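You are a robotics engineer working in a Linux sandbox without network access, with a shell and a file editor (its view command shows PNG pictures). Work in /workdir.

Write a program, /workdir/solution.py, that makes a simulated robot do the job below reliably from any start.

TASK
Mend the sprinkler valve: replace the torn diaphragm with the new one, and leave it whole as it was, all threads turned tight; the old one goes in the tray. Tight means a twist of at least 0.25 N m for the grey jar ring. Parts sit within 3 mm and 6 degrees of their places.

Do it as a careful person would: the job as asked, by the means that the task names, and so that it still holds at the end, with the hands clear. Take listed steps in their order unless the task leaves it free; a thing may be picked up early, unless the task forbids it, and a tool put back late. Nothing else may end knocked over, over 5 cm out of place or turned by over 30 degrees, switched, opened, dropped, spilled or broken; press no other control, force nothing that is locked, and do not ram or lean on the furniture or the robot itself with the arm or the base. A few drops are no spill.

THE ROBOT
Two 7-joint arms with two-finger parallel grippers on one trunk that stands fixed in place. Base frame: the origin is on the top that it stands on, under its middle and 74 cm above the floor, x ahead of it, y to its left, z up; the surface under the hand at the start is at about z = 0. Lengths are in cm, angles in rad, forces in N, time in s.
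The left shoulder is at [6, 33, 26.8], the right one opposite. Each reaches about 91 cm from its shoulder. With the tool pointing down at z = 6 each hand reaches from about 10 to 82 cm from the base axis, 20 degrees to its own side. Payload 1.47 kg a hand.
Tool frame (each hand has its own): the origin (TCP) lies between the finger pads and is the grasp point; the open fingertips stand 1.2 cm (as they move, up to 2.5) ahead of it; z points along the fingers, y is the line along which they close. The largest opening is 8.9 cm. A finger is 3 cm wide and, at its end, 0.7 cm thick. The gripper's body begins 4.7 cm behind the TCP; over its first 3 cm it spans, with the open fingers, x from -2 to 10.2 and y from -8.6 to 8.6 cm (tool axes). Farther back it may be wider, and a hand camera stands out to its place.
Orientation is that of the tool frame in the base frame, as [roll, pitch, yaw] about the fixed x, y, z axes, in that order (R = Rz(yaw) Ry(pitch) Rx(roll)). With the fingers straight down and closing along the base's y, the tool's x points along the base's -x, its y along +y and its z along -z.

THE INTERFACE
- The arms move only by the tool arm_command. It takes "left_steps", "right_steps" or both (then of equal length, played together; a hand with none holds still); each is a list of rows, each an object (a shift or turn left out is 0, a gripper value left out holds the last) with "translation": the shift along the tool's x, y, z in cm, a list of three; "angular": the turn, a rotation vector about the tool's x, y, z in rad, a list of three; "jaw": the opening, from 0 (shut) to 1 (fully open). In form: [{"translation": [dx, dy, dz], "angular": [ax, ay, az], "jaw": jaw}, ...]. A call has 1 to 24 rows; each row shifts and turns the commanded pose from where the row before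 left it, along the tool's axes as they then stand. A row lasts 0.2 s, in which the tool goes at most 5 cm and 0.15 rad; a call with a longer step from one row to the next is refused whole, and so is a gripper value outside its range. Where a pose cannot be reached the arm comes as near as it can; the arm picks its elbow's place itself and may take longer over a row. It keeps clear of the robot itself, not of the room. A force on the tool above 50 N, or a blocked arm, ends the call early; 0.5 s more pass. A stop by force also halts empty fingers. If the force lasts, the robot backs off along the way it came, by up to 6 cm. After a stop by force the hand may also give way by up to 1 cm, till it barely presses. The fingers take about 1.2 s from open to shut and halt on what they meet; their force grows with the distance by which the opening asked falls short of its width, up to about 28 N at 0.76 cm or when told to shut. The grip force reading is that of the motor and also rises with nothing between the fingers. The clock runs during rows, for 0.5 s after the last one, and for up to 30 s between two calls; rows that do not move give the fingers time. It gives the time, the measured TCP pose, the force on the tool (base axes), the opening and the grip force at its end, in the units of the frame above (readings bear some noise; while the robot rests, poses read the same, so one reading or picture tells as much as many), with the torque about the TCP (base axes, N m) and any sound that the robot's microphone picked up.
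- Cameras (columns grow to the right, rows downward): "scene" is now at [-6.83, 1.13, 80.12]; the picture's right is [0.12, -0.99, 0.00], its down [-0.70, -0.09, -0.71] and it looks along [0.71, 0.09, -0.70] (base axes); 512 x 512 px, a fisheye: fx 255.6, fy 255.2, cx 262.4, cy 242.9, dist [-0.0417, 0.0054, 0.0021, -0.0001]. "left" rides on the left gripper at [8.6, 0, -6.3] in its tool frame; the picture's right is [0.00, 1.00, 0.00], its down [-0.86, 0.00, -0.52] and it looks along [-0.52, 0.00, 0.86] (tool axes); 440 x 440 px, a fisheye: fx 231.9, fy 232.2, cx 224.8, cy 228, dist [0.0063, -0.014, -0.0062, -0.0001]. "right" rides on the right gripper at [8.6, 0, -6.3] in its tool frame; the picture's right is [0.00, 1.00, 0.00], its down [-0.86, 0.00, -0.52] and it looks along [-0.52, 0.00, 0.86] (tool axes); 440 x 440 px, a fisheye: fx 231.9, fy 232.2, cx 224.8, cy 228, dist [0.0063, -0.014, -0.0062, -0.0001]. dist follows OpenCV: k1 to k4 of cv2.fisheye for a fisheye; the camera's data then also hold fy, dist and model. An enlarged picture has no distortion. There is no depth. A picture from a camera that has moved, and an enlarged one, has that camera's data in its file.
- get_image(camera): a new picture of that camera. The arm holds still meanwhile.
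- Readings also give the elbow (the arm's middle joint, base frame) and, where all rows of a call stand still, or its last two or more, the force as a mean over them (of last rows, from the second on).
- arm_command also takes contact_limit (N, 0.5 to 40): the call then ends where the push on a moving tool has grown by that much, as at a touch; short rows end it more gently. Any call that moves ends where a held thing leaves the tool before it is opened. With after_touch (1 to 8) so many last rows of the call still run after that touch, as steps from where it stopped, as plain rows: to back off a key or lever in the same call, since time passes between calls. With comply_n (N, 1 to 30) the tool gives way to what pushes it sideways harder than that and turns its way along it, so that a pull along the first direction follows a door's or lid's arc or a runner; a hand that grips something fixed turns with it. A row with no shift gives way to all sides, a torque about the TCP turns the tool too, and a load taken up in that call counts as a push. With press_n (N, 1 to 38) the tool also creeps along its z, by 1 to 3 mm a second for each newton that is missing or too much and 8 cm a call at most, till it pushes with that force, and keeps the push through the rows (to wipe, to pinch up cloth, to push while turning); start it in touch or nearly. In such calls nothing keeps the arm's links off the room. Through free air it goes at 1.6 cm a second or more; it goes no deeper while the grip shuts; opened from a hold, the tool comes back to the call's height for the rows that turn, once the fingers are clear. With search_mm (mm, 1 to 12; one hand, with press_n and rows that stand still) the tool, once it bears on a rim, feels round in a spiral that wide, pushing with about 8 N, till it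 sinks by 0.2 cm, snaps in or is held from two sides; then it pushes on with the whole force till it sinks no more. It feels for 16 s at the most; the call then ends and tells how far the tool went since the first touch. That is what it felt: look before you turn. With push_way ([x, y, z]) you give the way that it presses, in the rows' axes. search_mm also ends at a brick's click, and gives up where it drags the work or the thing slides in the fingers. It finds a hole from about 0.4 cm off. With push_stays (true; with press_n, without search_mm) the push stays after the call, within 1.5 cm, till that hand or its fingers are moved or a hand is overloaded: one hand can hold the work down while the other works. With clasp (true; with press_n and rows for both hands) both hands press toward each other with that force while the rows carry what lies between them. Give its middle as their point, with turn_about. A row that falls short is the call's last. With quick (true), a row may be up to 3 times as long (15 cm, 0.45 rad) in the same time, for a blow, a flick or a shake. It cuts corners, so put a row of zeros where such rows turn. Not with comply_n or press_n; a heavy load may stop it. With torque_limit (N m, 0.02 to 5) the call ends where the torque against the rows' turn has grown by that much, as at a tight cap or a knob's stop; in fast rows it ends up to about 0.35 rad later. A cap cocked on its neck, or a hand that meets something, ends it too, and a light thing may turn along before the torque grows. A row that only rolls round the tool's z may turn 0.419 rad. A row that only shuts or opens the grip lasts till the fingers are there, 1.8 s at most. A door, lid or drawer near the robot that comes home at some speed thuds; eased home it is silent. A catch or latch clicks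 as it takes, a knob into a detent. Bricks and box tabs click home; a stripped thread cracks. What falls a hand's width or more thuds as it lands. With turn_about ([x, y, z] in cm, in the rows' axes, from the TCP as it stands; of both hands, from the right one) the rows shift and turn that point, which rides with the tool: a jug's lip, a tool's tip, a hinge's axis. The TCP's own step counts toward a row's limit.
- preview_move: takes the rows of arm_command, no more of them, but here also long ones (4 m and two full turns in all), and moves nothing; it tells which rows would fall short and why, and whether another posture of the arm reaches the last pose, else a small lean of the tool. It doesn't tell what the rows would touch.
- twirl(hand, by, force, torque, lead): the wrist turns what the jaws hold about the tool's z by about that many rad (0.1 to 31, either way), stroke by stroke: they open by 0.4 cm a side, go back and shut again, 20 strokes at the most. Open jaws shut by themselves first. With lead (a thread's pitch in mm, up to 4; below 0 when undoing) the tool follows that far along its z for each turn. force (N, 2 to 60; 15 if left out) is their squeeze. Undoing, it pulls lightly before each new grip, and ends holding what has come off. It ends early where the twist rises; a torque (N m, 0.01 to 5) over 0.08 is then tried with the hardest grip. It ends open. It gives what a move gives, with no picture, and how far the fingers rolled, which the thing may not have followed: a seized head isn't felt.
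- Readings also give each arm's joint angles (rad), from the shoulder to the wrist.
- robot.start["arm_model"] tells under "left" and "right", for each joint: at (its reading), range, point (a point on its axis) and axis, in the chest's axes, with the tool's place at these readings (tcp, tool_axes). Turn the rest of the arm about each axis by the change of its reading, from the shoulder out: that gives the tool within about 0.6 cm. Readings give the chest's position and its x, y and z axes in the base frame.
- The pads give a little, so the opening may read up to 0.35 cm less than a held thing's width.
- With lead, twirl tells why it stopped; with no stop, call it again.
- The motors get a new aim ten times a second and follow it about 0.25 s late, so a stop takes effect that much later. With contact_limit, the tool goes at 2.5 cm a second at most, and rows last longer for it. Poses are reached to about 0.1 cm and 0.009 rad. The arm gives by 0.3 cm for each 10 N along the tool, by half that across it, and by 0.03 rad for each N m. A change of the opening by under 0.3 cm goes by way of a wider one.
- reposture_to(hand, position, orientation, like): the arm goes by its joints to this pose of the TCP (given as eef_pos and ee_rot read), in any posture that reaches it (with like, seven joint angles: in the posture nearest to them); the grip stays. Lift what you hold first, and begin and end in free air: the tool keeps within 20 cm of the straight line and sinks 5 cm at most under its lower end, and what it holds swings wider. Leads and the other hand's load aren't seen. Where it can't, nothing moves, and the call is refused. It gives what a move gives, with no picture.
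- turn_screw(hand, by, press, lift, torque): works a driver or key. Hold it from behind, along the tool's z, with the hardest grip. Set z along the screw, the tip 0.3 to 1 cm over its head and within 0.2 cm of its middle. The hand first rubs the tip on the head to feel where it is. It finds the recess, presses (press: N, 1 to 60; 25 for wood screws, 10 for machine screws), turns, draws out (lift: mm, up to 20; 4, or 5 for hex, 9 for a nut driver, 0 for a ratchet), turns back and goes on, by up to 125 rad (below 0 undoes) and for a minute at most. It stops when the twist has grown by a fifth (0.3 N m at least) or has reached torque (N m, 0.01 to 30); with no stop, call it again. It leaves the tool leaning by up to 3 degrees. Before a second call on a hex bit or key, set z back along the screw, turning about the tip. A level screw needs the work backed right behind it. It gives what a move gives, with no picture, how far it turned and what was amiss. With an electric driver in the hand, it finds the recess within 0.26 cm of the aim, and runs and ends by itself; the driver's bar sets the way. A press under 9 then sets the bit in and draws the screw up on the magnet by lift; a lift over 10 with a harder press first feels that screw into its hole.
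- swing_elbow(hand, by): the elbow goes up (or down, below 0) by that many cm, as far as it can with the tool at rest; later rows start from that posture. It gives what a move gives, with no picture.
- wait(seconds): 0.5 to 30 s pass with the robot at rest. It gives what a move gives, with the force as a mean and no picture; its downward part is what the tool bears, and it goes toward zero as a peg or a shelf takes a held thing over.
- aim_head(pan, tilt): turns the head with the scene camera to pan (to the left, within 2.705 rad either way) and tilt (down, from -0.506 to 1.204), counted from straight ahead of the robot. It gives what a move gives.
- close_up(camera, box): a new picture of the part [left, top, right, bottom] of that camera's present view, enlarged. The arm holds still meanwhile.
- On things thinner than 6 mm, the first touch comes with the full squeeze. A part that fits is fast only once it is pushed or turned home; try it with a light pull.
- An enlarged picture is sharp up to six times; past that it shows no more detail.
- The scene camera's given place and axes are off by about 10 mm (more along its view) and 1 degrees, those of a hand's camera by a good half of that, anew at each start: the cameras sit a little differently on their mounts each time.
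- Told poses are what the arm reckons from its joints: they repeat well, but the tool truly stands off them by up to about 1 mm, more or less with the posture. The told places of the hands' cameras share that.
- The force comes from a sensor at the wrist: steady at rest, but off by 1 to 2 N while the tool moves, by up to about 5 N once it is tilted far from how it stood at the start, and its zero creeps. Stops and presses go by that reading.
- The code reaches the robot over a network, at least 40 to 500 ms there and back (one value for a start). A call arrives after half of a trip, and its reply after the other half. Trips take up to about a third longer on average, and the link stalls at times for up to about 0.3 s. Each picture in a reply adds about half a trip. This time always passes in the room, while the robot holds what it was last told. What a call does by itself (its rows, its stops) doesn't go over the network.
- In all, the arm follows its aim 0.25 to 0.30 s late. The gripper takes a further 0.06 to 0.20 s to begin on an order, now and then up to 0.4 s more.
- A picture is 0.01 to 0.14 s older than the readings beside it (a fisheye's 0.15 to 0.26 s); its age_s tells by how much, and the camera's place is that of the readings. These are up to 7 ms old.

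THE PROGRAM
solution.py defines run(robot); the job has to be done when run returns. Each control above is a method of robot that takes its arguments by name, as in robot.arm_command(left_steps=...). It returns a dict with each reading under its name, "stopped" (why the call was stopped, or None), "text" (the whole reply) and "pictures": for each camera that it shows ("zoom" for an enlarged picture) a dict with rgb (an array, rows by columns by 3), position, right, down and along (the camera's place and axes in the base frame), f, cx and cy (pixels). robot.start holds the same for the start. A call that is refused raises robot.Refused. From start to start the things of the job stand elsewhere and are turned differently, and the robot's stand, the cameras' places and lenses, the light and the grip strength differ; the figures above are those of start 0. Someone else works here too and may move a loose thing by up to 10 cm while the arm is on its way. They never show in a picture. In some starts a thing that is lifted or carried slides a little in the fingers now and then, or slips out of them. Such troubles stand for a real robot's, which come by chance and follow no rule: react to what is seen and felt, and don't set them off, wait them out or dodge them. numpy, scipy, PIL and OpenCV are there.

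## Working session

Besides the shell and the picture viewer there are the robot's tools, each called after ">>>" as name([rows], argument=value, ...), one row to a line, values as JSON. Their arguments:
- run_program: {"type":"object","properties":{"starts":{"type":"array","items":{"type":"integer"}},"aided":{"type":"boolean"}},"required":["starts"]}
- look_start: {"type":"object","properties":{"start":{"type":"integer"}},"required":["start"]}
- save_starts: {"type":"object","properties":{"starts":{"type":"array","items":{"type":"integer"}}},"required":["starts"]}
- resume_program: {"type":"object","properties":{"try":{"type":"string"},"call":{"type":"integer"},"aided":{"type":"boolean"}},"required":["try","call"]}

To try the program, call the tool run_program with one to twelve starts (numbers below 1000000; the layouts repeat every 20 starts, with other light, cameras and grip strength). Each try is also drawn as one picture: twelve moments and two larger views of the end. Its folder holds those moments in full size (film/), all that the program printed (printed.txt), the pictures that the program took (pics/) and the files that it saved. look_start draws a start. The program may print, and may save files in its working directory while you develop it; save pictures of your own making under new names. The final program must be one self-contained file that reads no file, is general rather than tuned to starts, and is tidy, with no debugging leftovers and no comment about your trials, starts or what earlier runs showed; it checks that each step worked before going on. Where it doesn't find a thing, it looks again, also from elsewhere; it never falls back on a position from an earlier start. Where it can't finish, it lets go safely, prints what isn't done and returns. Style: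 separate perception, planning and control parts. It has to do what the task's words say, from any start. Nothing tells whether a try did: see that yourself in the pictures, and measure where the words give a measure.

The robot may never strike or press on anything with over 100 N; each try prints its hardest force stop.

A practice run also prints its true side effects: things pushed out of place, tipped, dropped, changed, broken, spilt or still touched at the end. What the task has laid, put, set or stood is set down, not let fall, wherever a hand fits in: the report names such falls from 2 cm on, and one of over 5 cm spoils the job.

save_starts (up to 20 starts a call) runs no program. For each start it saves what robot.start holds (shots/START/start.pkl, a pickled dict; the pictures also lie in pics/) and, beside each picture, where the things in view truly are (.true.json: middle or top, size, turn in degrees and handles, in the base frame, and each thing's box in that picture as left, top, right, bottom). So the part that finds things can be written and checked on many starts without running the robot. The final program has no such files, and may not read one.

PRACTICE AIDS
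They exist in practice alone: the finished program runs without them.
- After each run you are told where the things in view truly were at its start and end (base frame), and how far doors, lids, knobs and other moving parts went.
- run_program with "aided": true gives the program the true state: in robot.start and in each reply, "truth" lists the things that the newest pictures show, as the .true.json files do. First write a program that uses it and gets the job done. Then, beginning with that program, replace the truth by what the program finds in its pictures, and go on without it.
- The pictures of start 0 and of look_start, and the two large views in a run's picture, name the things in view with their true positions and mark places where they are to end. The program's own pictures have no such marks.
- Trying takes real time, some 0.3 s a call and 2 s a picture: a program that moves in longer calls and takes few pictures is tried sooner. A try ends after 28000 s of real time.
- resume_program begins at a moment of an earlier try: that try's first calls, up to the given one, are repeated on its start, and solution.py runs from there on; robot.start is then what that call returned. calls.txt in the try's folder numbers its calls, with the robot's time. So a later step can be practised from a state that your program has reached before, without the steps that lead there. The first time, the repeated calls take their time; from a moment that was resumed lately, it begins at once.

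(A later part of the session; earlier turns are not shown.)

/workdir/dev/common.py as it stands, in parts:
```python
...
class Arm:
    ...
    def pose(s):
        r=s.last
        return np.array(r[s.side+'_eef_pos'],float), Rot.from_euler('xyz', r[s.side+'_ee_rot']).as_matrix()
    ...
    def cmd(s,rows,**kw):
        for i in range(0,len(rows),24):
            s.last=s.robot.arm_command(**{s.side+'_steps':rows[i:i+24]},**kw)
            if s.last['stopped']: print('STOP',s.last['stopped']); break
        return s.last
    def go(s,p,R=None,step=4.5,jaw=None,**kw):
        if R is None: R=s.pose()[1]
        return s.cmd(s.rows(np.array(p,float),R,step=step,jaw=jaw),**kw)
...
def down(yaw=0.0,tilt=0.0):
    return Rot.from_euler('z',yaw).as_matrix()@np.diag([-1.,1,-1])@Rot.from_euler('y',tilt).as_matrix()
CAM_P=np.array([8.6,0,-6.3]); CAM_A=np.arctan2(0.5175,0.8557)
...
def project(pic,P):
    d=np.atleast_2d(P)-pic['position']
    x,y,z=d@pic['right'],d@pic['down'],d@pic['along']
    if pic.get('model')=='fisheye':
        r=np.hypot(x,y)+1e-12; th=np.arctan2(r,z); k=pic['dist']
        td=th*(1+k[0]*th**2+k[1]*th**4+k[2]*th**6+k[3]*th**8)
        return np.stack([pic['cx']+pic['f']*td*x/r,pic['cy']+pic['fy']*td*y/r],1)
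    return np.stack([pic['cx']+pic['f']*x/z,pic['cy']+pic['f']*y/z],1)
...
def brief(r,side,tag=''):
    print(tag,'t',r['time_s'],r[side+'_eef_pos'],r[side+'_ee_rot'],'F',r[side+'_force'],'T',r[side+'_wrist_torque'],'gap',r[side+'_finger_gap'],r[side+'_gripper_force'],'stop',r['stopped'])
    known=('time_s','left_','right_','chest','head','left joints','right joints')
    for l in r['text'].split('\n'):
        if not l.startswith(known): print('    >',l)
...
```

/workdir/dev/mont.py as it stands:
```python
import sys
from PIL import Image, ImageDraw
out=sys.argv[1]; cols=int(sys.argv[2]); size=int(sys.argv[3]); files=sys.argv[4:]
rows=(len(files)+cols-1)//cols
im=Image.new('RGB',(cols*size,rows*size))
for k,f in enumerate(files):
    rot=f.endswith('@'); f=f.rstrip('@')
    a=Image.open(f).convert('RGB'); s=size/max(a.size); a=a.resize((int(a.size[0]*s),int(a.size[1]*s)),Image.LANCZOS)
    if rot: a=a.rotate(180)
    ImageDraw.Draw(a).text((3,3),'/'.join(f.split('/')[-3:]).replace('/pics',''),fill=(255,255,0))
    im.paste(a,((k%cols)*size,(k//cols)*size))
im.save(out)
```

View /workdir/pics/a.png

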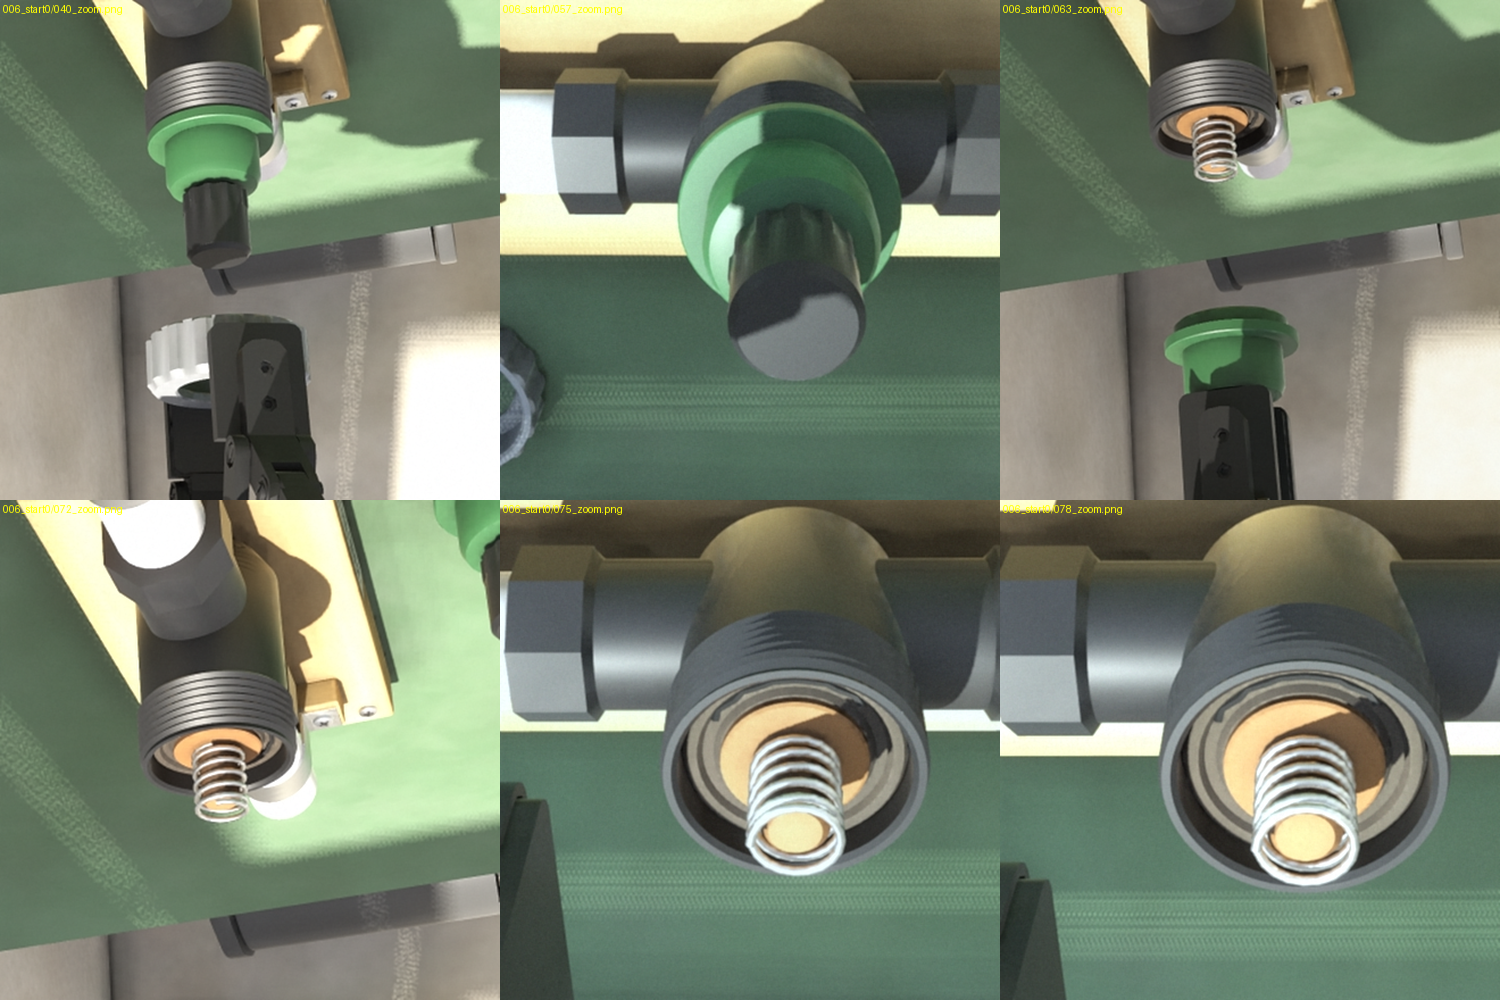

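```bash
cd /workdir
cat dev/common.py > solution.py; cat >> solution.py <<'EOF'
import pickle
def shot(robot,arm,P,rad):
    p,R=arm.pose(); pic=dict(robot.start['pictures'][arm.side])
    pic['position']=p+R@CAM_P; pic['right']=R@[0,1,0]; pic['down']=R@[-np.cos(CAM_A),0,-np.sin(CAM_A)]; pic['along']=R@[-np.sin(CAM_A),0,np.cos(CAM_A)]
    u,v=project(pic,P)[0]; half=max(37,pic['f']*rad/np.linalg.norm(P-pic['position']))
    u=np.clip(u,half,440-half); v=np.clip(v,half,440-half)
    return robot.close_up(camera=arm.side,box=[int(u-half),int(v-half),int(u+half),int(v+half)])
def run(robot):
    L=Arm(robot,'left');R=Arm(robot,'right')
    V=np.array([27.5,11,0])
    r=R.go([25,-50,35]); brief(r,'right'); L.last=r
    data=[]
    for dx,dy,z,yaw in [(0,0,24,0),(0,0,17,0),(0,0,17,1.0),(0,0,17,2.1),(0,0,17,3.1),(0,0,17,4.2),(0,0,24,4.2),(-4,0,19,3.1),(0,4,19,2.1),(0,-4,19,2.1),(0,0,13,2.1),(0,0,13,0.5)]:
        r=L.go(V+[dx,dy,z],down(yaw)); brief(r,'left'); print(r['left_joint angles'])
        z=shot(robot,L,V+[0,0,10.5],5)
        data.append((L.pose(),z['pictures']['zoom']))
    pickle.dump(data,open('cal.pkl','wb'))
    for d in [0.02,0.02,0.02,0.02,0.05,0.05,-0.05,-0.05,-0.05,-0.02,-0.02,0,0]:
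        r=L.cmd([{'translation':[d,0,0]}]); brief(r,'left',str(d))
    for k in range(5):
        r=L.go(V+[0,0,15],down(0.5)); brief(r,'left','iter')
    r=robot.preview_move(left_steps=[{'translation':[0,0,-10]},{'translation':[20,0,0]},{'translation':[0,0,20]}]); print(r)
EOF
```

```text
(no output)
```

>>> run_program(starts=[0])

```text
start 0: the program ran to its end; ended at 45 s after 44 calls; force stops 0; side effects: none; picture: runs/007_start0/film.png
truly, at the start (base frame, cm): new diaphragm middle [17.5, 2.5, 1.6], turned 87.0 degrees; green valve bonnet middle [27.5, 11.0, 11.1], turned -90.0 degrees; grey jar ring middle [27.5, 11.0, 8.7], turned -90.0 degrees; scrap tray top [33.0, -12.5, 0.4], turned -90.0 degrees; valve leaflet middle [53.7, 2.7, 13.3], turned -91.0 degrees; tray middle [33.0, -12.5, 1.2], turned -90.0 degrees; orange grommet middle [33.0, -25.0, 1.9], turned -90.0 degrees; saddle washer middle [27.5, -25.0, 1.7], turned -90.0 degrees; washer board middle [27.5, -25.0, 0.8], turned -90.0 degrees; saddle washer middle [22.0, -25.0, 1.7], turned -90.0 degrees; saddle bolt middle [33.5, -32.5, 1.5], turned -90.0 degrees
truly, at the end (base frame, cm): new diaphragm middle [17.5, 2.5, 1.6], turned 87.0 degrees; green valve bonnet middle [27.5, 11.0, 11.1], turned -90.0 degrees; grey jar ring middle [27.5, 11.0, 8.7], turned -90.0 degrees; scrap tray top [33.0, -12.5, 0.4], turned -90.0 degrees; valve leaflet middle [53.7, 2.7, 13.3], turned -91.0 degrees; tray middle [33.0, -12.5, 1.2], turned -90.0 degrees; drilled pipe middle [37.6, -54.0, 2.5], turned -90.0 degrees; pipe rest middle [37.5, -54.0, 1.1], turned -90.0 degrees; saddle bolt middle [33.5, -38.0, 1.5], turned -90.0 degrees; lower saddle half middle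 [22.5, -34.5, 1.0], turned -90.0 degrees; saddle washer middle [27.5, -25.0, 1.7], turned -90.0 degrees; orange grommet middle [33.0, -25.0, 1.9], turned -90.0 degrees; saddle washer middle [22.0, -25.0, 1.7], turned -90.0 degrees; washer board middle [27.5, -25.0, 0.8], turned -90.0 degrees; saddle bolt middle [33.5, -32.5, 1.5], turned -90.0 degrees; saddle leaflet middle [55.9, -54.0, 13.3], turned -90.0 degrees
.075, 2.751, -0.04, 0.808, -0.211]
 t 29.6 [27.6, 10.86, 12.99] [-3.138, -0.002, -2.639] F [0.2, -0.1, 0.1] T [0.02, 0.03, -0.01] gap 8.88 0.0 stop None
[1.155, -0.435, -0.372, 2.74, -0.209, 0.817, -1.681]
0.02 t 30.6 [27.51, 10.85, 12.97] [-3.138, -0.002, -2.639] F [0.3, -0.1, 0.0] T [0.01, 0.04, 0.0] gap 8.88 0.0 stop None
0.02 t 31.5 [27.52, 10.85, 12.97] [-3.138, -0.002, -2.639] F [0.2, 0.0, -0.2] T [-0.01, 0.04, 0.0] gap 8.88 0.0 stop None
0.02 t 32.4 [27.52, 10.85, 12.97] [-3.138, -0.002, -2.639] F [0.1, 0.1, -0.1] T [-0.02, 0.02, 0.0] gap 8.88 0.1 stop None
0.02 t 33.2 [27.52, 10.85, 12.97] [-3.138, -0.002, -2.639] F [0.0, -0.1, 0.0] T [0.01, 0.0, 0.0] gap 8.88 0.1 stop None
0.05 t 34.1 [27.43, 10.73, 12.99] [-3.138, -0.002, -2.639] F [-0.1, 0.0, 0.0] T [0.01, -0.01, 0.0] gap 8.88 0.0 stop None
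0.05 t 34.9 [27.43, 10.74, 12.99] [-3.138, -0.002, -2.639] F [0.0, 0.0, -0.3] T [0.0, 0.0, -0.01] gap 8.88 0.1 stop None
-0.05 t 35.8 [27.43, 10.74, 12.99] [-3.138, -0.002, -2.639] F [-0.1, -0.2, -0.1] T [0.02, -0.02, -0.01] gap 8.88 0.1 stop None
-0.05 t 36.7 [27.54, 10.77, 12.98] [-3.138, -0.002, -2.637] F [0.1, -0.1, 0.2] T [0.01, 0.02, -0.01] gap 8.88 0.1 stop None
-0.05 t 37.5 [27.53, 10.85, 12.96] [-3.138, -0.002, -2.639] F [-0.1, -0.2, 0.2] T [0.03, -0.02, 0.0] gap 8.88 0.0 stop None
-0.02 t 38.4 [27.53, 10.84, 12.96] [-3.138, -0.002, -2.639] F [-0.1, -0.1, 0.2] T [0.01, -0.01, -0.01] gap 8.88 0.0 stop None
-0.02 t 39.2 [27.53, 10.84, 12.96] [-3.138, -0.002, -2.639] F [-0.1, -0.1, 0.3] T [0.02, -0.02, -0.01] gap 8.88 0.0 stop None
0 t 40.1 [27.52, 10.84, 12.96] [-3.138, -0.002, -2.639] F [-0.1, -0.1, 0.2] T [0.01, -0.02, 0.0] gap 8.88 0.2 stop None
0 t 41.0 [27.52, 10.84, 12.96] [-3.138, -0.002, -2.639] F [-0.1, -0.1, 0.1] T [0.01, -0.01, -0.01] gap 8.88 0.0 stop None
iter t 41.8 [27.6, 10.97, 15.08] [3.138, 0.002, -2.648] F [0.3, -0.3, 0.4] T [0.04, 0.04, 0.0] gap 8.88 0.1 stop None
iter t 42.7 [27.43, 11.07, 14.91] [-3.138, -0.002, -2.639] F [0.2, -0.1, -0.1] T [0.02, 0.02, -0.01] gap 8.88 0.1 stop None
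iter t 43.6 [27.55, 10.95, 15.02] [3.138, 0.002, -2.639] F [0.1, -0.2, -0.1] T [0.03, 0.02, 0.0] gap 8.88 0.1 stop None
iter t 44.4 [27.47, 11.05, 15.0] [-3.138, -0.002, -2.639] F [0.0, 0.1, -0.2] T [-0.02, 0.0, 0.0] gap 8.88 0.0 stop None
iter t 45.3 [27.59, 10.95, 15.01] [3.136, 0.002, -2.648] F [0.1, -0.1, 0.1] T [0.01, 0.01, 0.0] gap 8.88 0.0 stop None
{'stopped': None, 'text': 'every row is in reach', 'every row is in reach': '', 'pictures': {}}
```

```bash
cd /workdir; D=$(ls -d runs/* | tail -1); ls $D; cut -c1-700 $D/printed.txt | head -26;  python3 dev/mont.py pics/a.png 4 380 $(ls $D/pics/*zoom.png)
```

```text
cal.pkl
calls.txt
film
film.png
pics
printed.txt
solution.py
 t 3.6 [25.12, -50.08, 35.06] [3.141, 0.0, -3.14] F [0.1, 0.1, 0.2] T [0.0, 0.01, 0.0] gap 8.88 0.2 stop None
 t 5.3 [27.43, 10.99, 24.01] [3.138, 0.0, -3.14] F [0.2, -0.2, -0.4] T [0.02, 0.04, -0.01] gap 8.88 0.0 stop None
[1.213, -0.613, -0.347, 2.52, -0.213, 1.216, -2.142]
 t 6.5 [27.53, 11.02, 17.02] [3.14, -0.003, -3.14] F [0.3, 0.0, -0.2] T [0.0, 0.05, -0.01] gap 8.88 0.1 stop None
[1.201, -0.531, -0.393, 2.67, -0.234, 0.983, -2.15]
 t 8.9 [27.57, 10.97, 16.97] [-3.136, 0.0, -2.14] F [0.1, 0.1, 0.0] T [-0.01, 0.02, 0.0] gap 8.88 0.0 stop None
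[1.016, -0.506, -0.213, 2.681, -0.127, 0.956, -1.237]
 t 11.4 [27.43, 10.96, 16.98] [3.14, -0.001, -1.05] F [0.0, -0.3, 0.1] T [0.04, -0.01, 0.0] gap 8.88 0.0 stop None
[0.796, -0.496, 0.002, 2.681, 0.003, 0.956, -0.255]
 t 13.8 [27.56, 11.02, 17.0] [3.138, 0.0, -0.038] F [-0.2, -0.2, -0.1] T [0.04, -0.03, -0.01] gap 8.88 0.0 stop None
[0.618, -0.503, 0.171, 2.679, 0.105, 0.958, 0.668]
 t 16.2 [27.45, 11.02, 16.98] [-3.139, -0.002, 1.061] F [-0.1, 0.1, 0.0] T [-0.01, 0.0, -0.01] gap 8.88 0.1 stop None
[0.393, -0.532, 0.393, 2.672, 0.234, 0.983, 1.663]
 t 17.4 [27.5, 10.98, 24.05] [-3.141, 0.0, 1.06] F [0.3, -0.2, 0.1] T [0.03, 0.04, -0.01] gap 8.88 0.1 stop None
[0.41, -0.609, 0.328, 2.52, 0.197, 1.211, 1.67]
 t 19.9 [23.53, 11.01, 19.03] [3.138, 0.002, -0.045] F [-0.3, 0.0, 0.0] T [0.01, -0.04, 0.0] gap 8.88 0.0 stop None
[0.696, -0.649, 0.185, 2.712, 0.131, 1.073, 0.737]
 t 22.3 [27.55, 15.01, 19.03] [3.141, 0.0, -1.046] F [0.2, 0.0, 0.1] T [0.0, 0.01, 0.0] gap 8.88 0.0 stop None
[0.841, -0.644, -0.134, 2.712, -0.093, 1.072, -0.267]
 t 24.3 [27.5, 7.08, 18.97] [-3.141, 0.002, -1.042] F [0.0, 0.1, -0.1] T [-0.02, 0.01, 0.0] gap 8.88 0.1 stop None
[0.913, -0.41, -0.031, 2.555, -0.016, 0.998, -0.15]
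 t 25.5 [27.39, 11.09, 12.95] [3.141, 0.0, -1.04] F [0.0, 0.6, -0.2] T [-0.07, 0.02, 0.01] gap 8.88 0.1 stop None
[0.869, -0.417, -0.075, 2.751, -0.04, 0.808, -0.211]
 t 29.6 [27.6, 10.86, 12.99] [-3.138, -0.002, -2.639] F [0.2, -0.1, 0.1] T [0.02, 0.03, -0.01] gap 8.88 0.0 stop None
[1.155, -0.435, -0.372, 2.74, -0.209, 0.817, -1.681]
0.02 t 30.6 [27.51, 10.85, 12.97] [-3.138, -0.002, -2.639] F [0.3, -0.1, 0.0] T [0.01, 0.04, 0.0] gap 8.88 0.0 stop None
```

View /workdir/pics/a.png

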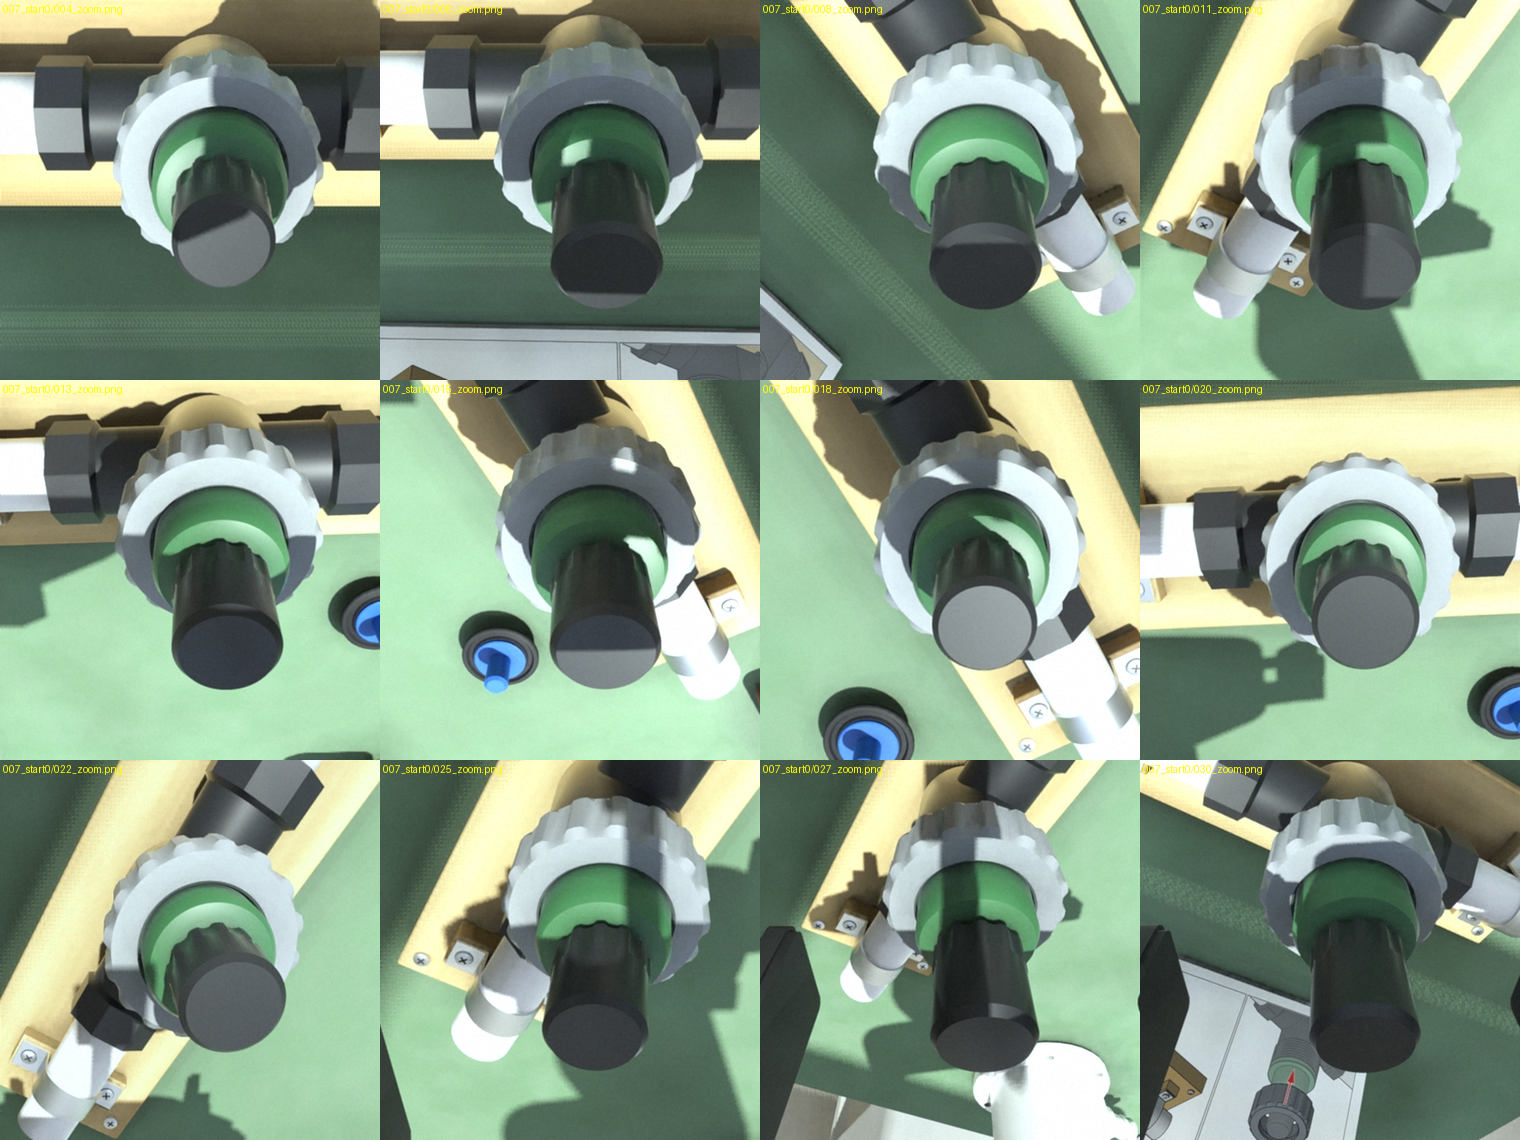

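```bash
cd /workdir; cat > dev/common.py <<'EOF'
import numpy as np, pickle
from scipy.spatial.transform import Rotation as Rot
SHOULDER={'left':np.array([6.,33.]),'right':np.array([6.,-33.])}
CAM_P=np.array([8.6,0,-6.3]); CAM_A=np.arctan2(0.5175,0.8557)
def rz(a): return Rot.from_euler('z',a).as_matrix()
def wrap(a): return (a+np.pi)%(2*np.pi)-np.pi
def down(h,tilt=0.0): return rz(h)@np.diag([1.,-1,-1])@Rot.from_euler('y',tilt).as_matrix()
def heading(R): return np.arctan2(R[0,1],-R[1,1])
class Short(Exception): pass
class World:
    def __init__(s,robot):
        s.robot=robot; s.last=robot.start
        if 'left_eef_pos' not in s.last: s.last=robot.wait(seconds=0.5)
        s.data=[]
class Arm:
    def __init__(s, w, side):
        s.w=w; s.robot=w.robot; s.side=side; s.aim=s.pose()
    def get(s,k): return s.w.last[s.side+'_'+k]
    def pose(s):
        return np.array(s.get('eef_pos'),float), Rot.from_euler('xyz', s.get('ee_rot')).as_matrix()
    def radial(s,p):
        d=p[:2]-SHOULDER[s.side]; return np.arctan2(d[1],d[0])
    def rows(s,p,R,step=4.5,astep=0.14,jaw=None):
        p0,R0=s.aim
        j7=s.get('joint angles')[6]*(1 if s.side=='left' else -1)
        h0=s.radial(p0)+j7; h0+=wrap(heading(R0)-h0)
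        h1=s.radial(p)+wrap(heading(R)-s.radial(p))
        dh=h1-h0
        if abs(wrap(dh))<0.3: dh=wrap(dh)
        rv=Rot.from_matrix(R0.T@rz(-dh)@R).as_rotvec()
        n=max(1,int(np.ceil(max(np.linalg.norm(p-p0)/step,(abs(dh)+np.linalg.norm(rv))/astep))))
        out=[];Rc=R0
        for i in range(1,n+1):
            Rn=rz(dh*i/n)@R0@Rot.from_rotvec(rv*i/n).as_matrix()
            row={'translation':(Rc.T@(p-p0)/n).tolist(),'angular':Rot.from_matrix(Rc.T@Rn).as_rotvec().tolist()}
            if jaw is not None: row['jaw']=jaw
            out.append(row); Rc=Rn
        return out
    def cmd(s,rows,**kw):
        for i in range(0,len(rows),24):
            r=s.w.last=s.robot.arm_command(**{s.side+'_steps':rows[i:i+24]},**kw)
            p,R=s.aim
            for row in rows[i:i+24]:
                p=p+R@np.array(row.get('translation',[0,0,0])); R=R@Rot.from_rotvec(row.get('angular',[0,0,0])).as_matrix()
            s.aim=(p,R)
            if 'out of reach' in r['text']: brief(r,s.side,'SHORT'); s.aim=s.pose(); raise Short()
            if r['stopped']: s.aim=s.pose(); break
        return r
    def go(s,p,R=None,step=4.5,jaw=None,**kw):
        if R is None: R=s.aim[1]
        return s.cmd(s.rows(np.array(p,float),R,step=step,jaw=jaw),**kw)
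    def jaw(s,cm):
        return s.cmd([{'jaw':min(1,cm/8.9)}])
    def roll(s,a,**kw):
        n=int(np.ceil(abs(a)/kw.pop('rate',0.41))); return s.cmd([{'angular':[0,0,a/n]}]*n,**kw)
    def shot(s,P,rad,tag=''):
        p,R=s.pose(); pic=dict(f=231.9,fy=232.2,cx=224.8,cy=228,dist=[0,0,0,0],model='fisheye'); P=np.array(P,float)
        pic['position']=p+R@CAM_P; pic['right']=R@[0,1,0]; pic['down']=R@[-np.cos(CAM_A),0,-np.sin(CAM_A)]; pic['along']=R@[-np.sin(CAM_A),0,np.cos(CAM_A)]
        u,v=project(pic,P)[0]; half=max(37,pic['f']*rad/np.linalg.norm(P-pic['position']))
        u=np.clip(u,half,440-half); v=np.clip(v,half,440-half)
        r=s.robot.close_up(camera=s.side,box=[int(u-half),int(v-half),int(u+half),int(v+half)])
        s.w.data.append(dict(tag=tag,side=s.side,pose=s.pose(),pic=r['pictures']['zoom'],truth=r.get('truth'),last={k:v for k,v in s.w.last.items() if k not in('pictures','text')}))
        pickle.dump(s.w.data,open('data.pkl','wb'))
        return r
def look_pose(target,dist,azim,elev):
    R=down(azim+np.pi,-(np.pi/2-elev-CAM_A))
    along=R@np.array([-np.sin(CAM_A),0,np.cos(CAM_A)])
    c=np.array(target,float)-dist*along
    return c-R@CAM_P,R
def project(pic,P):
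    d=np.atleast_2d(P)-pic['position']
    x,y,z=d@pic['right'],d@pic['down'],d@pic['along']
    if pic.get('model')=='fisheye':
        r=np.hypot(x,y)+1e-12; th=np.arctan2(r,z); k=pic['dist']
        td=th*(1+k[0]*th**2+k[1]*th**4+k[2]*th**6+k[3]*th**8)
        return np.stack([pic['cx']+pic['f']*td*x/r,pic['cy']+pic['fy']*td*y/r],1)
    return np.stack([pic['cx']+pic['f']*x/z,pic['cy']+pic['f']*y/z],1)
def brief(r,side,tag=''):
    print(tag,'t',r['time_s'],r[side+'_eef_pos'],r[side+'_ee_rot'],'F',r[side+'_force'],'T',r[side+'_wrist_torque'],'gap',r[side+'_finger_gap'],r[side+'_gripper_force'],'stop',r['stopped'])
    known=('time_s','left_','right_','chest','head','left joints','right joints')
    for l in r['text'].split('\n'):
        if not l.startswith(known): print('    >',l)
def truth(r,names=('ring','bonnet','spring','diaphragm')):
    for t in r.get('truth',[]):
        if any(n in t['name'] for n in names): print('    T',t['name'],t.get('centre'),t.get('size'),t.get('yaw'),t.get('tilt'),t.get('foot_top_z'))
EOF
cat dev/common.py > solution.py; cat >> solution.py <<'EOF'
def run(robot):
    w=World(robot); L=Arm(w,'left');R=Arm(w,'right')
    V=np.array([27.5,11,0])
    r=R.go([25,-50,35],down(1.5)); brief(r,'right')
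    h=L.radial(V)
    L.go(V+[0,0,22],down(h-1.5)); 
    r=L.go(V+[0,0,10.2],step=2,jaw=0.85); brief(r,'left')
    r=L.jaw(0); brief(r,'left','grip')
    for k in range(4):
        r=L.roll(-0.03); brief(r,'left','break')
    r=L.roll(0.12,rate=0.02,torque_limit=0.5); brief(r,'left','tight')
    z=10.2
    for i in range(9):
        a=-3.0
        r=L.roll(a); brief(r,'left','stroke %d'%i)
        z+=0.12
        p=L.aim[0].copy()
        r=L.go(p+[0,0,0.6],step=0.1,contact_limit=5); brief(r,'left','   pull')
        if not r['stopped']: break
        L.go(V+[0,0,z],down(heading(L.aim[1])))
        r=L.jaw(7.0)
        L.roll(-a)
        r=L.go(V+[0,0,z],down(h-1.5));  brief(r,'left','   back')
        if i>=4: truth(L.shot(V+[0,0,10.5],5,'unscrew'),('grey',))
        r=L.jaw(0)
    r=L.go(V+[0,0,19],down(heading(L.aim[1])),step=1); brief(r,'left','lifted')
    p,Rr=L.pose(); truth(L.shot(p+Rr@[0,0,1.5],5,'ring in hand'))
    r=L.go([20,-8,19],down(-2.0)); r=L.go([20,-8,4],step=3)
    r=L.go([20,-8,1],step=0.15,contact_limit=3); brief(r,'left','ringdown')
    r=L.jaw(7.5); brief(r,'left')
    truth(L.shot([20,-8,1],5,'ring table'),('grey',))
    for dz,hh in((7,-2.0),(12,-2.0),(12,-0.5)):
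        r=L.go([20,-8,dz],down(hh)); truth(L.shot([20,-8,1],5,'ring table'),('grey',))
    L.go([20,-8,20])
    for hh in (h-1.5,h+0.5):
        r=L.go(V+[0,0,19],down(hh)); L.shot(V+[0,0,10.5],5,'bonnet valve')
    r=L.go(V+[0,0,13.9],step=2,jaw=0.5); L.shot(V+[0,0,10.5],5,'bonnet valve')
    r=L.jaw(0); brief(r,'left','bonnet')
    r=L.go(V+[0,0,19],step=1); p,Rr=L.pose(); truth(L.shot(p+Rr@[0,0,3],4.5,'bonnet in hand'))
    r=L.go([37,0,19],down(-2.8)); r=L.go([37,0,7],step=3)
    r=L.go([37,0,4],step=0.15,contact_limit=3); brief(r,'left','bonnetdown')
    r=L.jaw(4.5); truth(L.shot([37,0,2.5],5,'bonnet table'),('bonnet',))
    for dz,hh in((10,-2.8),(16,-2.8),(16,-1.5)):
        r=L.go([37,0,dz],down(hh)); truth(L.shot([37,0,2.5],5,'bonnet table'),('bonnet',))
    L.go([37,0,19])
    for zz,hh in ((19,h-1.5),(15,h+0.5),(15,h+2)):
        r=L.go(V+[0,0,zz],down(hh)); L.shot(V+[0,0,9],3.5,'spring valve')
    L.jaw(0); brief(w.last,'left','closed')
    r=L.go(V+[0,0,11],step=0.15,contact_limit=2); brief(r,'left','touch spring')
    r=L.go(V+[0,0,15])
EOF
```

```text
(no output)
```

>>> run_program(starts=[0], aided=true)

```text
start 0: the program ran to its end; ended at 150 s after 99 calls; force stops 0; side effects: none; picture: runs/008_start0/film.png
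truly, at the start (base frame, cm): new diaphragm middle [17.5, 2.5, 1.6], turned 87.0 degrees; green valve bonnet middle [27.5, 11.0, 11.1], turned -90.0 degrees; grey jar ring middle [27.5, 11.0, 8.7], turned -90.0 degrees; scrap tray top [33.0, -12.5, 0.4], turned -90.0 degrees; valve leaflet middle [53.7, 2.7, 13.3], turned -91.0 degrees; tray middle [33.0, -12.5, 1.2], turned -90.0 degrees; orange grommet middle [33.0, -25.0, 1.9], turned -90.0 degrees; saddle washer middle [27.5, -25.0, 1.7], turned -90.0 degrees; washer board middle [27.5, -25.0, 0.8], turned -90.0 degrees; saddle washer middle [22.0, -25.0, 1.7], turned -90.0 degrees; saddle bolt middle [33.5, -32.5, 1.5], turned -90.0 degrees
truly, at the end (base frame, cm): new diaphragm middle [17.5, 2.5, 1.6], turned 87.0 degrees; valve spring middle [27.5, 11.0, 9.6], turned -90.0 degrees; green valve bonnet middle [37.1, 0.0, 2.9], turned 127.0 degrees; grey jar ring middle [19.9, -8.0, 1.0], turned -120.0 degrees; torn diaphragm middle [27.5, 11.0, 8.7], turned -90.0 degrees; scrap tray top [33.0, -12.5, 0.4], turned -90.0 degrees; valve leaflet middle [53.7, 2.7, 13.3], turned -91.0 degrees; tray middle [33.0, -12.5, 1.2], turned -90.0 degrees; drilled pipe middle [37.6, -54.0, 2.5], turned -90.0 degrees; pipe rest middle [37.5, -54.0, 1.1], turned -90.0 degrees; saddle bolt middle [33.5, -38.0, 1.5], turned -90.0 degrees; lower saddle half middle [22.5, -34.5, 1.0], turned -90.0 degrees; saddle washer middle [27.5, -25.0, 1.7], turned -90.0 degrees; orange grommet middle [33.0, -25.0, 1.9], turned -90.0 degrees; saddle washer middle [22.0, -25.0, 1.7], turned -90.0 degrees; washer board middle [27.5, -25.0, 0.8], turned -90.0 degrees
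 was asked; the commanded pose now lies on the row's line, as far along as the tool got
    > stopped in row 13 (left hand): the force on the tool changed by as much as was asked; the commanded pose now lies on the row's line, as far along as the tool got
 t 99.8 [19.93, -8.01, 2.49] [-3.141, 0.002, -2.0] F [0.1, 0.0, 0.3] T [0.01, 0.02, 0.0] gap 7.52 0.0 stop None
    T grey jar ring [19.9, -8.0, 1.0] [5.9, 5.9, 2.0] -120.0 0 [0.0, 2.0]
    T grey jar ring [19.9, -8.0, 1.0] [5.9, 5.9, 2.0] -120.0 0 [0.0, 2.0]
    T grey jar ring [19.9, -8.0, 1.0] [5.9, 5.9, 2.0] -120.0 0 [0.0, 2.0]
    T grey jar ring [19.9, -8.0, 1.0] [5.9, 5.9, 2.0] -120.0 0 [0.0, 2.0]
bonnet t 116.9 [27.53, 11.0, 13.83] [3.138, 0.005, -0.299] F [0.0, 0.2, 0.0] T [0.02, -0.01, 0.0] gap 2.44 27.5 stop None
    T new diaphragm [17.5, 2.5, 1.6] [4.1, 4.1, 3.2] 87.0 0 [0.0, 3.2]
    T valve spring [27.5, 11.0, 9.6] [1.7, 1.7, 2.2] -90.0 0 [8.5, 10.7]
    T green valve bonnet [27.5, 11.1, 16.3] [4.8, 4.8, 5.7] -89.0 0 [13.4, 19.1]
    T grey jar ring [19.9, -8.0, 1.0] [5.9, 5.9, 2.0] -120.0 0 [0.0, 2.0]
    T torn diaphragm [27.5, 11.0, 8.7] [4.1, 4.1, 3.2] -90.0 0 [7.1, 10.3]
bonnetdown t 127.8 [37.08, -0.07, 5.55] [3.141, -0.002, -2.799] F [0.2, -0.4, 0.2] T [0.04, -0.02, 0.0] gap 2.44 27.9 stop stopped in row 13 (left hand): the force on the tool changed by as much as was asked; the commanded pose now lies on the row's line, as far along as the tool got
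    > stopped in row 13 (left hand): the force on the tool changed by as much as was asked; the commanded pose now lies on the row's line, as far along as the tool got
    T green valve bonnet [37.1, 0.0, 2.9] [4.8, 4.8, 5.7] 127.0 0 [0.0, 5.7]
    T green valve bonnet [37.1, 0.0, 2.9] [4.8, 4.8, 5.7] 127.0 0 [0.0, 5.7]
    T green valve bonnet [37.1, 0.0, 2.9] [4.8, 4.8, 5.7] 127.0 0 [0.0, 5.7]
    T green valve bonnet [37.1, 0.0, 2.9] [4.8, 4.8, 5.7] 127.0 0 [0.0, 5.7]
closed t 145.9 [27.49, 11.04, 14.98] [3.142, 0.002, 1.201] F [-0.1, 0.2, -0.1] T [-0.02, -0.03, 0.0] gap 0.0 22.7 stop None
touch spring t 149.3 [27.48, 11.03, 13.11] [-3.14, 0.002, 1.201] F [-0.3, -0.2, 0.6] T [0.03, -0.03, 0.01] gap 0.0 22.1 stop stopped in row 14 (left hand): the force on the tool changed by as much as was asked; the commanded pose now lies on the row's line, as far along as the tool got
    > stopped in row 14 (left hand): the force on the tool changed by as much as was asked; the commanded pose now lies on the row's line, as far along as the tool got
```

```bash
cd /workdir; D=$(ls -d runs/* | tail -1); cut -c1-200 $D/printed.txt | head -48;  python3 dev/mont.py pics/a.png 5 310 $(ls $D/pics/*zoom.png); tail -1 $D/calls.txt
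```

```text
 t 3.9 [25.06, -49.94, 35.08] [3.138, 0.004, 1.501] F [0.0, 0.0, 0.2] T [0.01, -0.02, 0.0] gap 8.88 0.1 stop None
 t 7.9 [27.5, 11.02, 10.18] [-3.14, 0.0, -2.295] F [0.1, 0.4, -0.1] T [-0.05, 0.02, 0.0] gap 7.6 0.1 stop None
grip t 10.0 [27.5, 11.02, 10.22] [-3.138, 0.0, -2.295] F [-0.2, 0.4, 0.6] T [-0.07, 0.01, 0.03] gap 5.84 27.3 stop None
break t 10.8 [27.5, 11.02, 10.23] [-3.138, 0.0, -2.274] F [0.3, 0.1, 0.0] T [-0.02, 0.01, -0.14] gap 5.84 26.6 stop None
break t 11.7 [27.5, 11.02, 10.23] [-3.138, 0.0, -2.239] F [-0.2, 0.1, 0.7] T [0.03, -0.01, -0.12] gap 5.84 27.5 stop None
break t 12.5 [27.5, 11.02, 10.23] [-3.138, 0.0, -2.213] F [1.9, -1.6, 0.1] T [0.24, 0.15, -0.14] gap 5.84 27.1 stop None
break t 13.4 [27.5, 11.02, 10.23] [-3.138, 0.0, -2.182] F [-1.4, 0.1, 1.1] T [-0.15, -0.14, -0.12] gap 5.84 27.2 stop None
tight t 15.3 [27.5, 11.02, 10.22] [-3.138, 0.0, -2.29] F [-1.3, 2.6, 2.7] T [-0.11, 0.01, 0.18] gap 5.84 27.1 stop None
stroke 0 t 17.5 [27.53, 10.99, 10.34] [-3.138, 0.003, 0.704] F [-3.3, 2.7, 6.0] T [0.05, 0.0, -0.05] gap 5.84 26.8 stop None
   pull t 18.3 [27.53, 10.99, 10.34] [-3.138, 0.004, 0.701] F [0.7, -2.0, -1.8] T [0.27, 0.1, -0.05] gap 5.84 26.6 stop stopped in row 1 (left hand): the force on the tool changed by as much as was as
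    > stopped in row 1 (left hand): the force on the tool changed by as much as was asked; the commanded pose now lies on the row's line, as far along as the tool got
   back t 24.7 [27.47, 11.01, 10.31] [-3.136, 0.004, -2.299] F [0.0, -0.2, 0.0] T [0.03, 0.0, -0.01] gap 7.04 0.0 stop None
stroke 1 t 29.0 [27.5, 10.99, 10.47] [-3.14, -0.004, 0.712] F [5.2, -0.8, -0.2] T [0.42, 0.35, -0.01] gap 5.76 27.5 stop None
   pull t 29.7 [27.5, 10.99, 10.46] [-3.14, -0.004, 0.712] F [-0.1, 1.0, 1.7] T [-0.05, -0.07, 0.04] gap 5.76 27.6 stop stopped in row 1 (left hand): the force on the tool changed by as much as was as
    > stopped in row 1 (left hand): the force on the tool changed by as much as was asked; the commanded pose now lies on the row's line, as far along as the tool got
   back t 35.4 [27.44, 11.01, 10.41] [-3.137, -0.003, -2.309] F [0.2, -0.1, 0.1] T [0.01, 0.03, 0.0] gap 6.96 0.1 stop None
stroke 2 t 39.7 [27.55, 11.02, 10.56] [-3.138, -0.002, 0.702] F [2.0, 0.6, 1.9] T [0.24, 0.08, -0.04] gap 5.84 27.2 stop None
   pull t 40.5 [27.55, 11.02, 10.56] [-3.14, -0.002, 0.706] F [0.0, 0.0, 0.4] T [-0.03, -0.03, 0.02] gap 5.84 27.1 stop stopped in row 1 (left hand): the force on the tool changed by as much as was as
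    > stopped in row 1 (left hand): the force on the tool changed by as much as was asked; the commanded pose now lies on the row's line, as far along as the tool got
   back t 46.1 [27.39, 10.98, 10.55] [-3.135, -0.004, -2.302] F [0.1, 0.1, 0.2] T [-0.01, 0.02, 0.0] gap 7.04 0.0 stop None
stroke 3 t 50.5 [27.56, 11.05, 10.7] [3.142, -0.002, 0.696] F [6.3, 1.6, 1.6] T [0.26, 0.2, -0.04] gap 5.84 27.1 stop None
   pull t 51.7 [27.56, 11.05, 10.7] [3.14, -0.002, 0.704] F [2.3, 2.5, 3.0] T [0.15, -0.01, 0.04] gap 5.84 26.7 stop stopped in row 3 (left hand): the force on the tool changed by as much as was asked
    > stopped in row 3 (left hand): the force on the tool changed by as much as was asked; the commanded pose now lies on the row's line, as far along as the tool got
   back t 57.8 [27.36, 10.94, 10.71] [-3.137, -0.007, -2.307] F [0.2, 0.1, -0.2] T [-0.01, 0.02, -0.01] gap 7.04 0.2 stop None
stroke 4 t 62.1 [27.6, 11.09, 10.87] [-3.14, -0.007, 0.688] F [7.0, 6.6, 4.5] T [0.34, -0.07, -0.02] gap 5.76 27.0 stop None
   pull t 63.4 [27.61, 11.09, 10.87] [-3.138, -0.007, 0.688] F [0.8, -0.2, 0.3] T [0.04, -0.01, -0.01] gap 5.76 27.7 stop stopped in row 3 (left hand): the force on the tool changed by as much as was 
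    > stopped in row 3 (left hand): the force on the tool changed by as much as was asked; the commanded pose now lies on the row's line, as far along as the tool got
   back t 68.6 [27.51, 10.99, 10.77] [-3.142, -0.005, -2.302] F [0.0, -0.1, 0.1] T [0.01, 0.0, 0.0] gap 6.96 0.0 stop None
    T grey jar ring [27.5, 11.0, 9.3] [5.9, 5.9, 2.0] 51.0 0 [8.3, 10.3]
stroke 5 t 73.1 [27.53, 11.01, 10.91] [3.138, 0.0, 0.708] F [-0.5, 0.4, 3.1] T [0.05, 0.02, -0.04] gap 5.84 26.8 stop None
   pull t 74.6 [27.53, 11.01, 10.91] [3.138, 0.0, 0.705] F [0.0, -0.4, 0.2] T [0.05, -0.01, 0.04] gap 5.84 27.5 stop stopped in row 5 (left hand): the force on the tool changed by as much as was asked
    > stopped in row 5 (left hand): the force on the tool changed by as much as was asked; the commanded pose now lies on the row's line, as far along as the tool got
   back t 79.8 [27.5, 11.01, 10.93] [-3.14, 0.0, -2.302] F [0.2, 0.1, -0.1] T [-0.02, 0.02, -0.01] gap 6.96 0.0 stop None
    T grey jar ring [27.5, 11.0, 9.4] [5.9, 5.9, 2.0] -137.0 0 [8.4, 10.4]
stroke 6 t 84.3 [27.54, 10.93, 10.97] [-3.14, 0.0, 0.705] F [-0.9, 0.4, 3.4] T [0.02, -0.03, -0.02] gap 5.84 27.2 stop None
   pull t 86.1 [27.43, 11.01, 11.48] [-3.138, 0.002, 0.698] F [0.1, -0.1, -0.2] T [0.01, 0.02, -0.01] gap 5.84 27.5 stop None
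lifted t 88.4 [27.46, 10.99, 19.05] [-3.138, 0.002, 0.698] F [0.2, 0.1, -0.2] T [-0.01, 0.02, 0.0] gap 5.84 27.1 stop None
    T new diaphragm [17.5, 2.5, 1.6] [4.1, 4.1, 3.2] 87.0 0 [0.0, 3.2]
    T green valve bonnet [27.5, 11.0, 11.2] [4.8, 4.8, 5.7] -89.0 0 [8.3, 14.0]
    T grey jar ring [27.5, 11.0, 17.5] [5.9, 5.9, 2.0] 35.0 0 [16.5, 18.5]
ringdown t 98.1 [19.93, -8.01, 2.49] [-3.141, 0.002, -2.0] F [0.2, 0.2, 1.0] T [-0.01, 0.04, -0.01] gap 5.84 27.3 stop stopped in row 13 (left hand): the force on the tool changed by as much as was as
    > stopped in row 13 (left hand): the force on the tool changed by as much as was asked; the commanded pose now lies on the row's line, as far along as the tool got
 t 99.8 [19.93, -8.01, 2.49] [-3.141, 0.002, -2.0] F [0.1, 0.0, 0.3] T [0.01, 0.02, 0.0] gap 7.52 0.0 stop None
    T grey jar ring [19.9, -8.0, 1.0] [5.9, 5.9, 2.0] -120.0 0 [0.0, 2.0]
    T grey jar ring [19.9, -8.0, 1.0] [5.9, 5.9, 2.0] -120.0 0 [0.0, 2.0]
    T grey jar ring [19.9, -8.0, 1.0] [5.9, 5.9, 2.0] -120.0 0 [0.0, 2.0]
    T grey jar ring [19.9, -8.0, 1.0] [5.9, 5.9, 2.0] -120.0 0 [0.0, 2.0]
bonnet t 116.9 [27.53, 11.0, 13.83] [3.138, 0.005, -0.299] F [0.0, 0.2, 0.0] T [0.02, -0.01, 0.0] gap 2.44 27.5 stop None
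99 150.2 s arm_command
```

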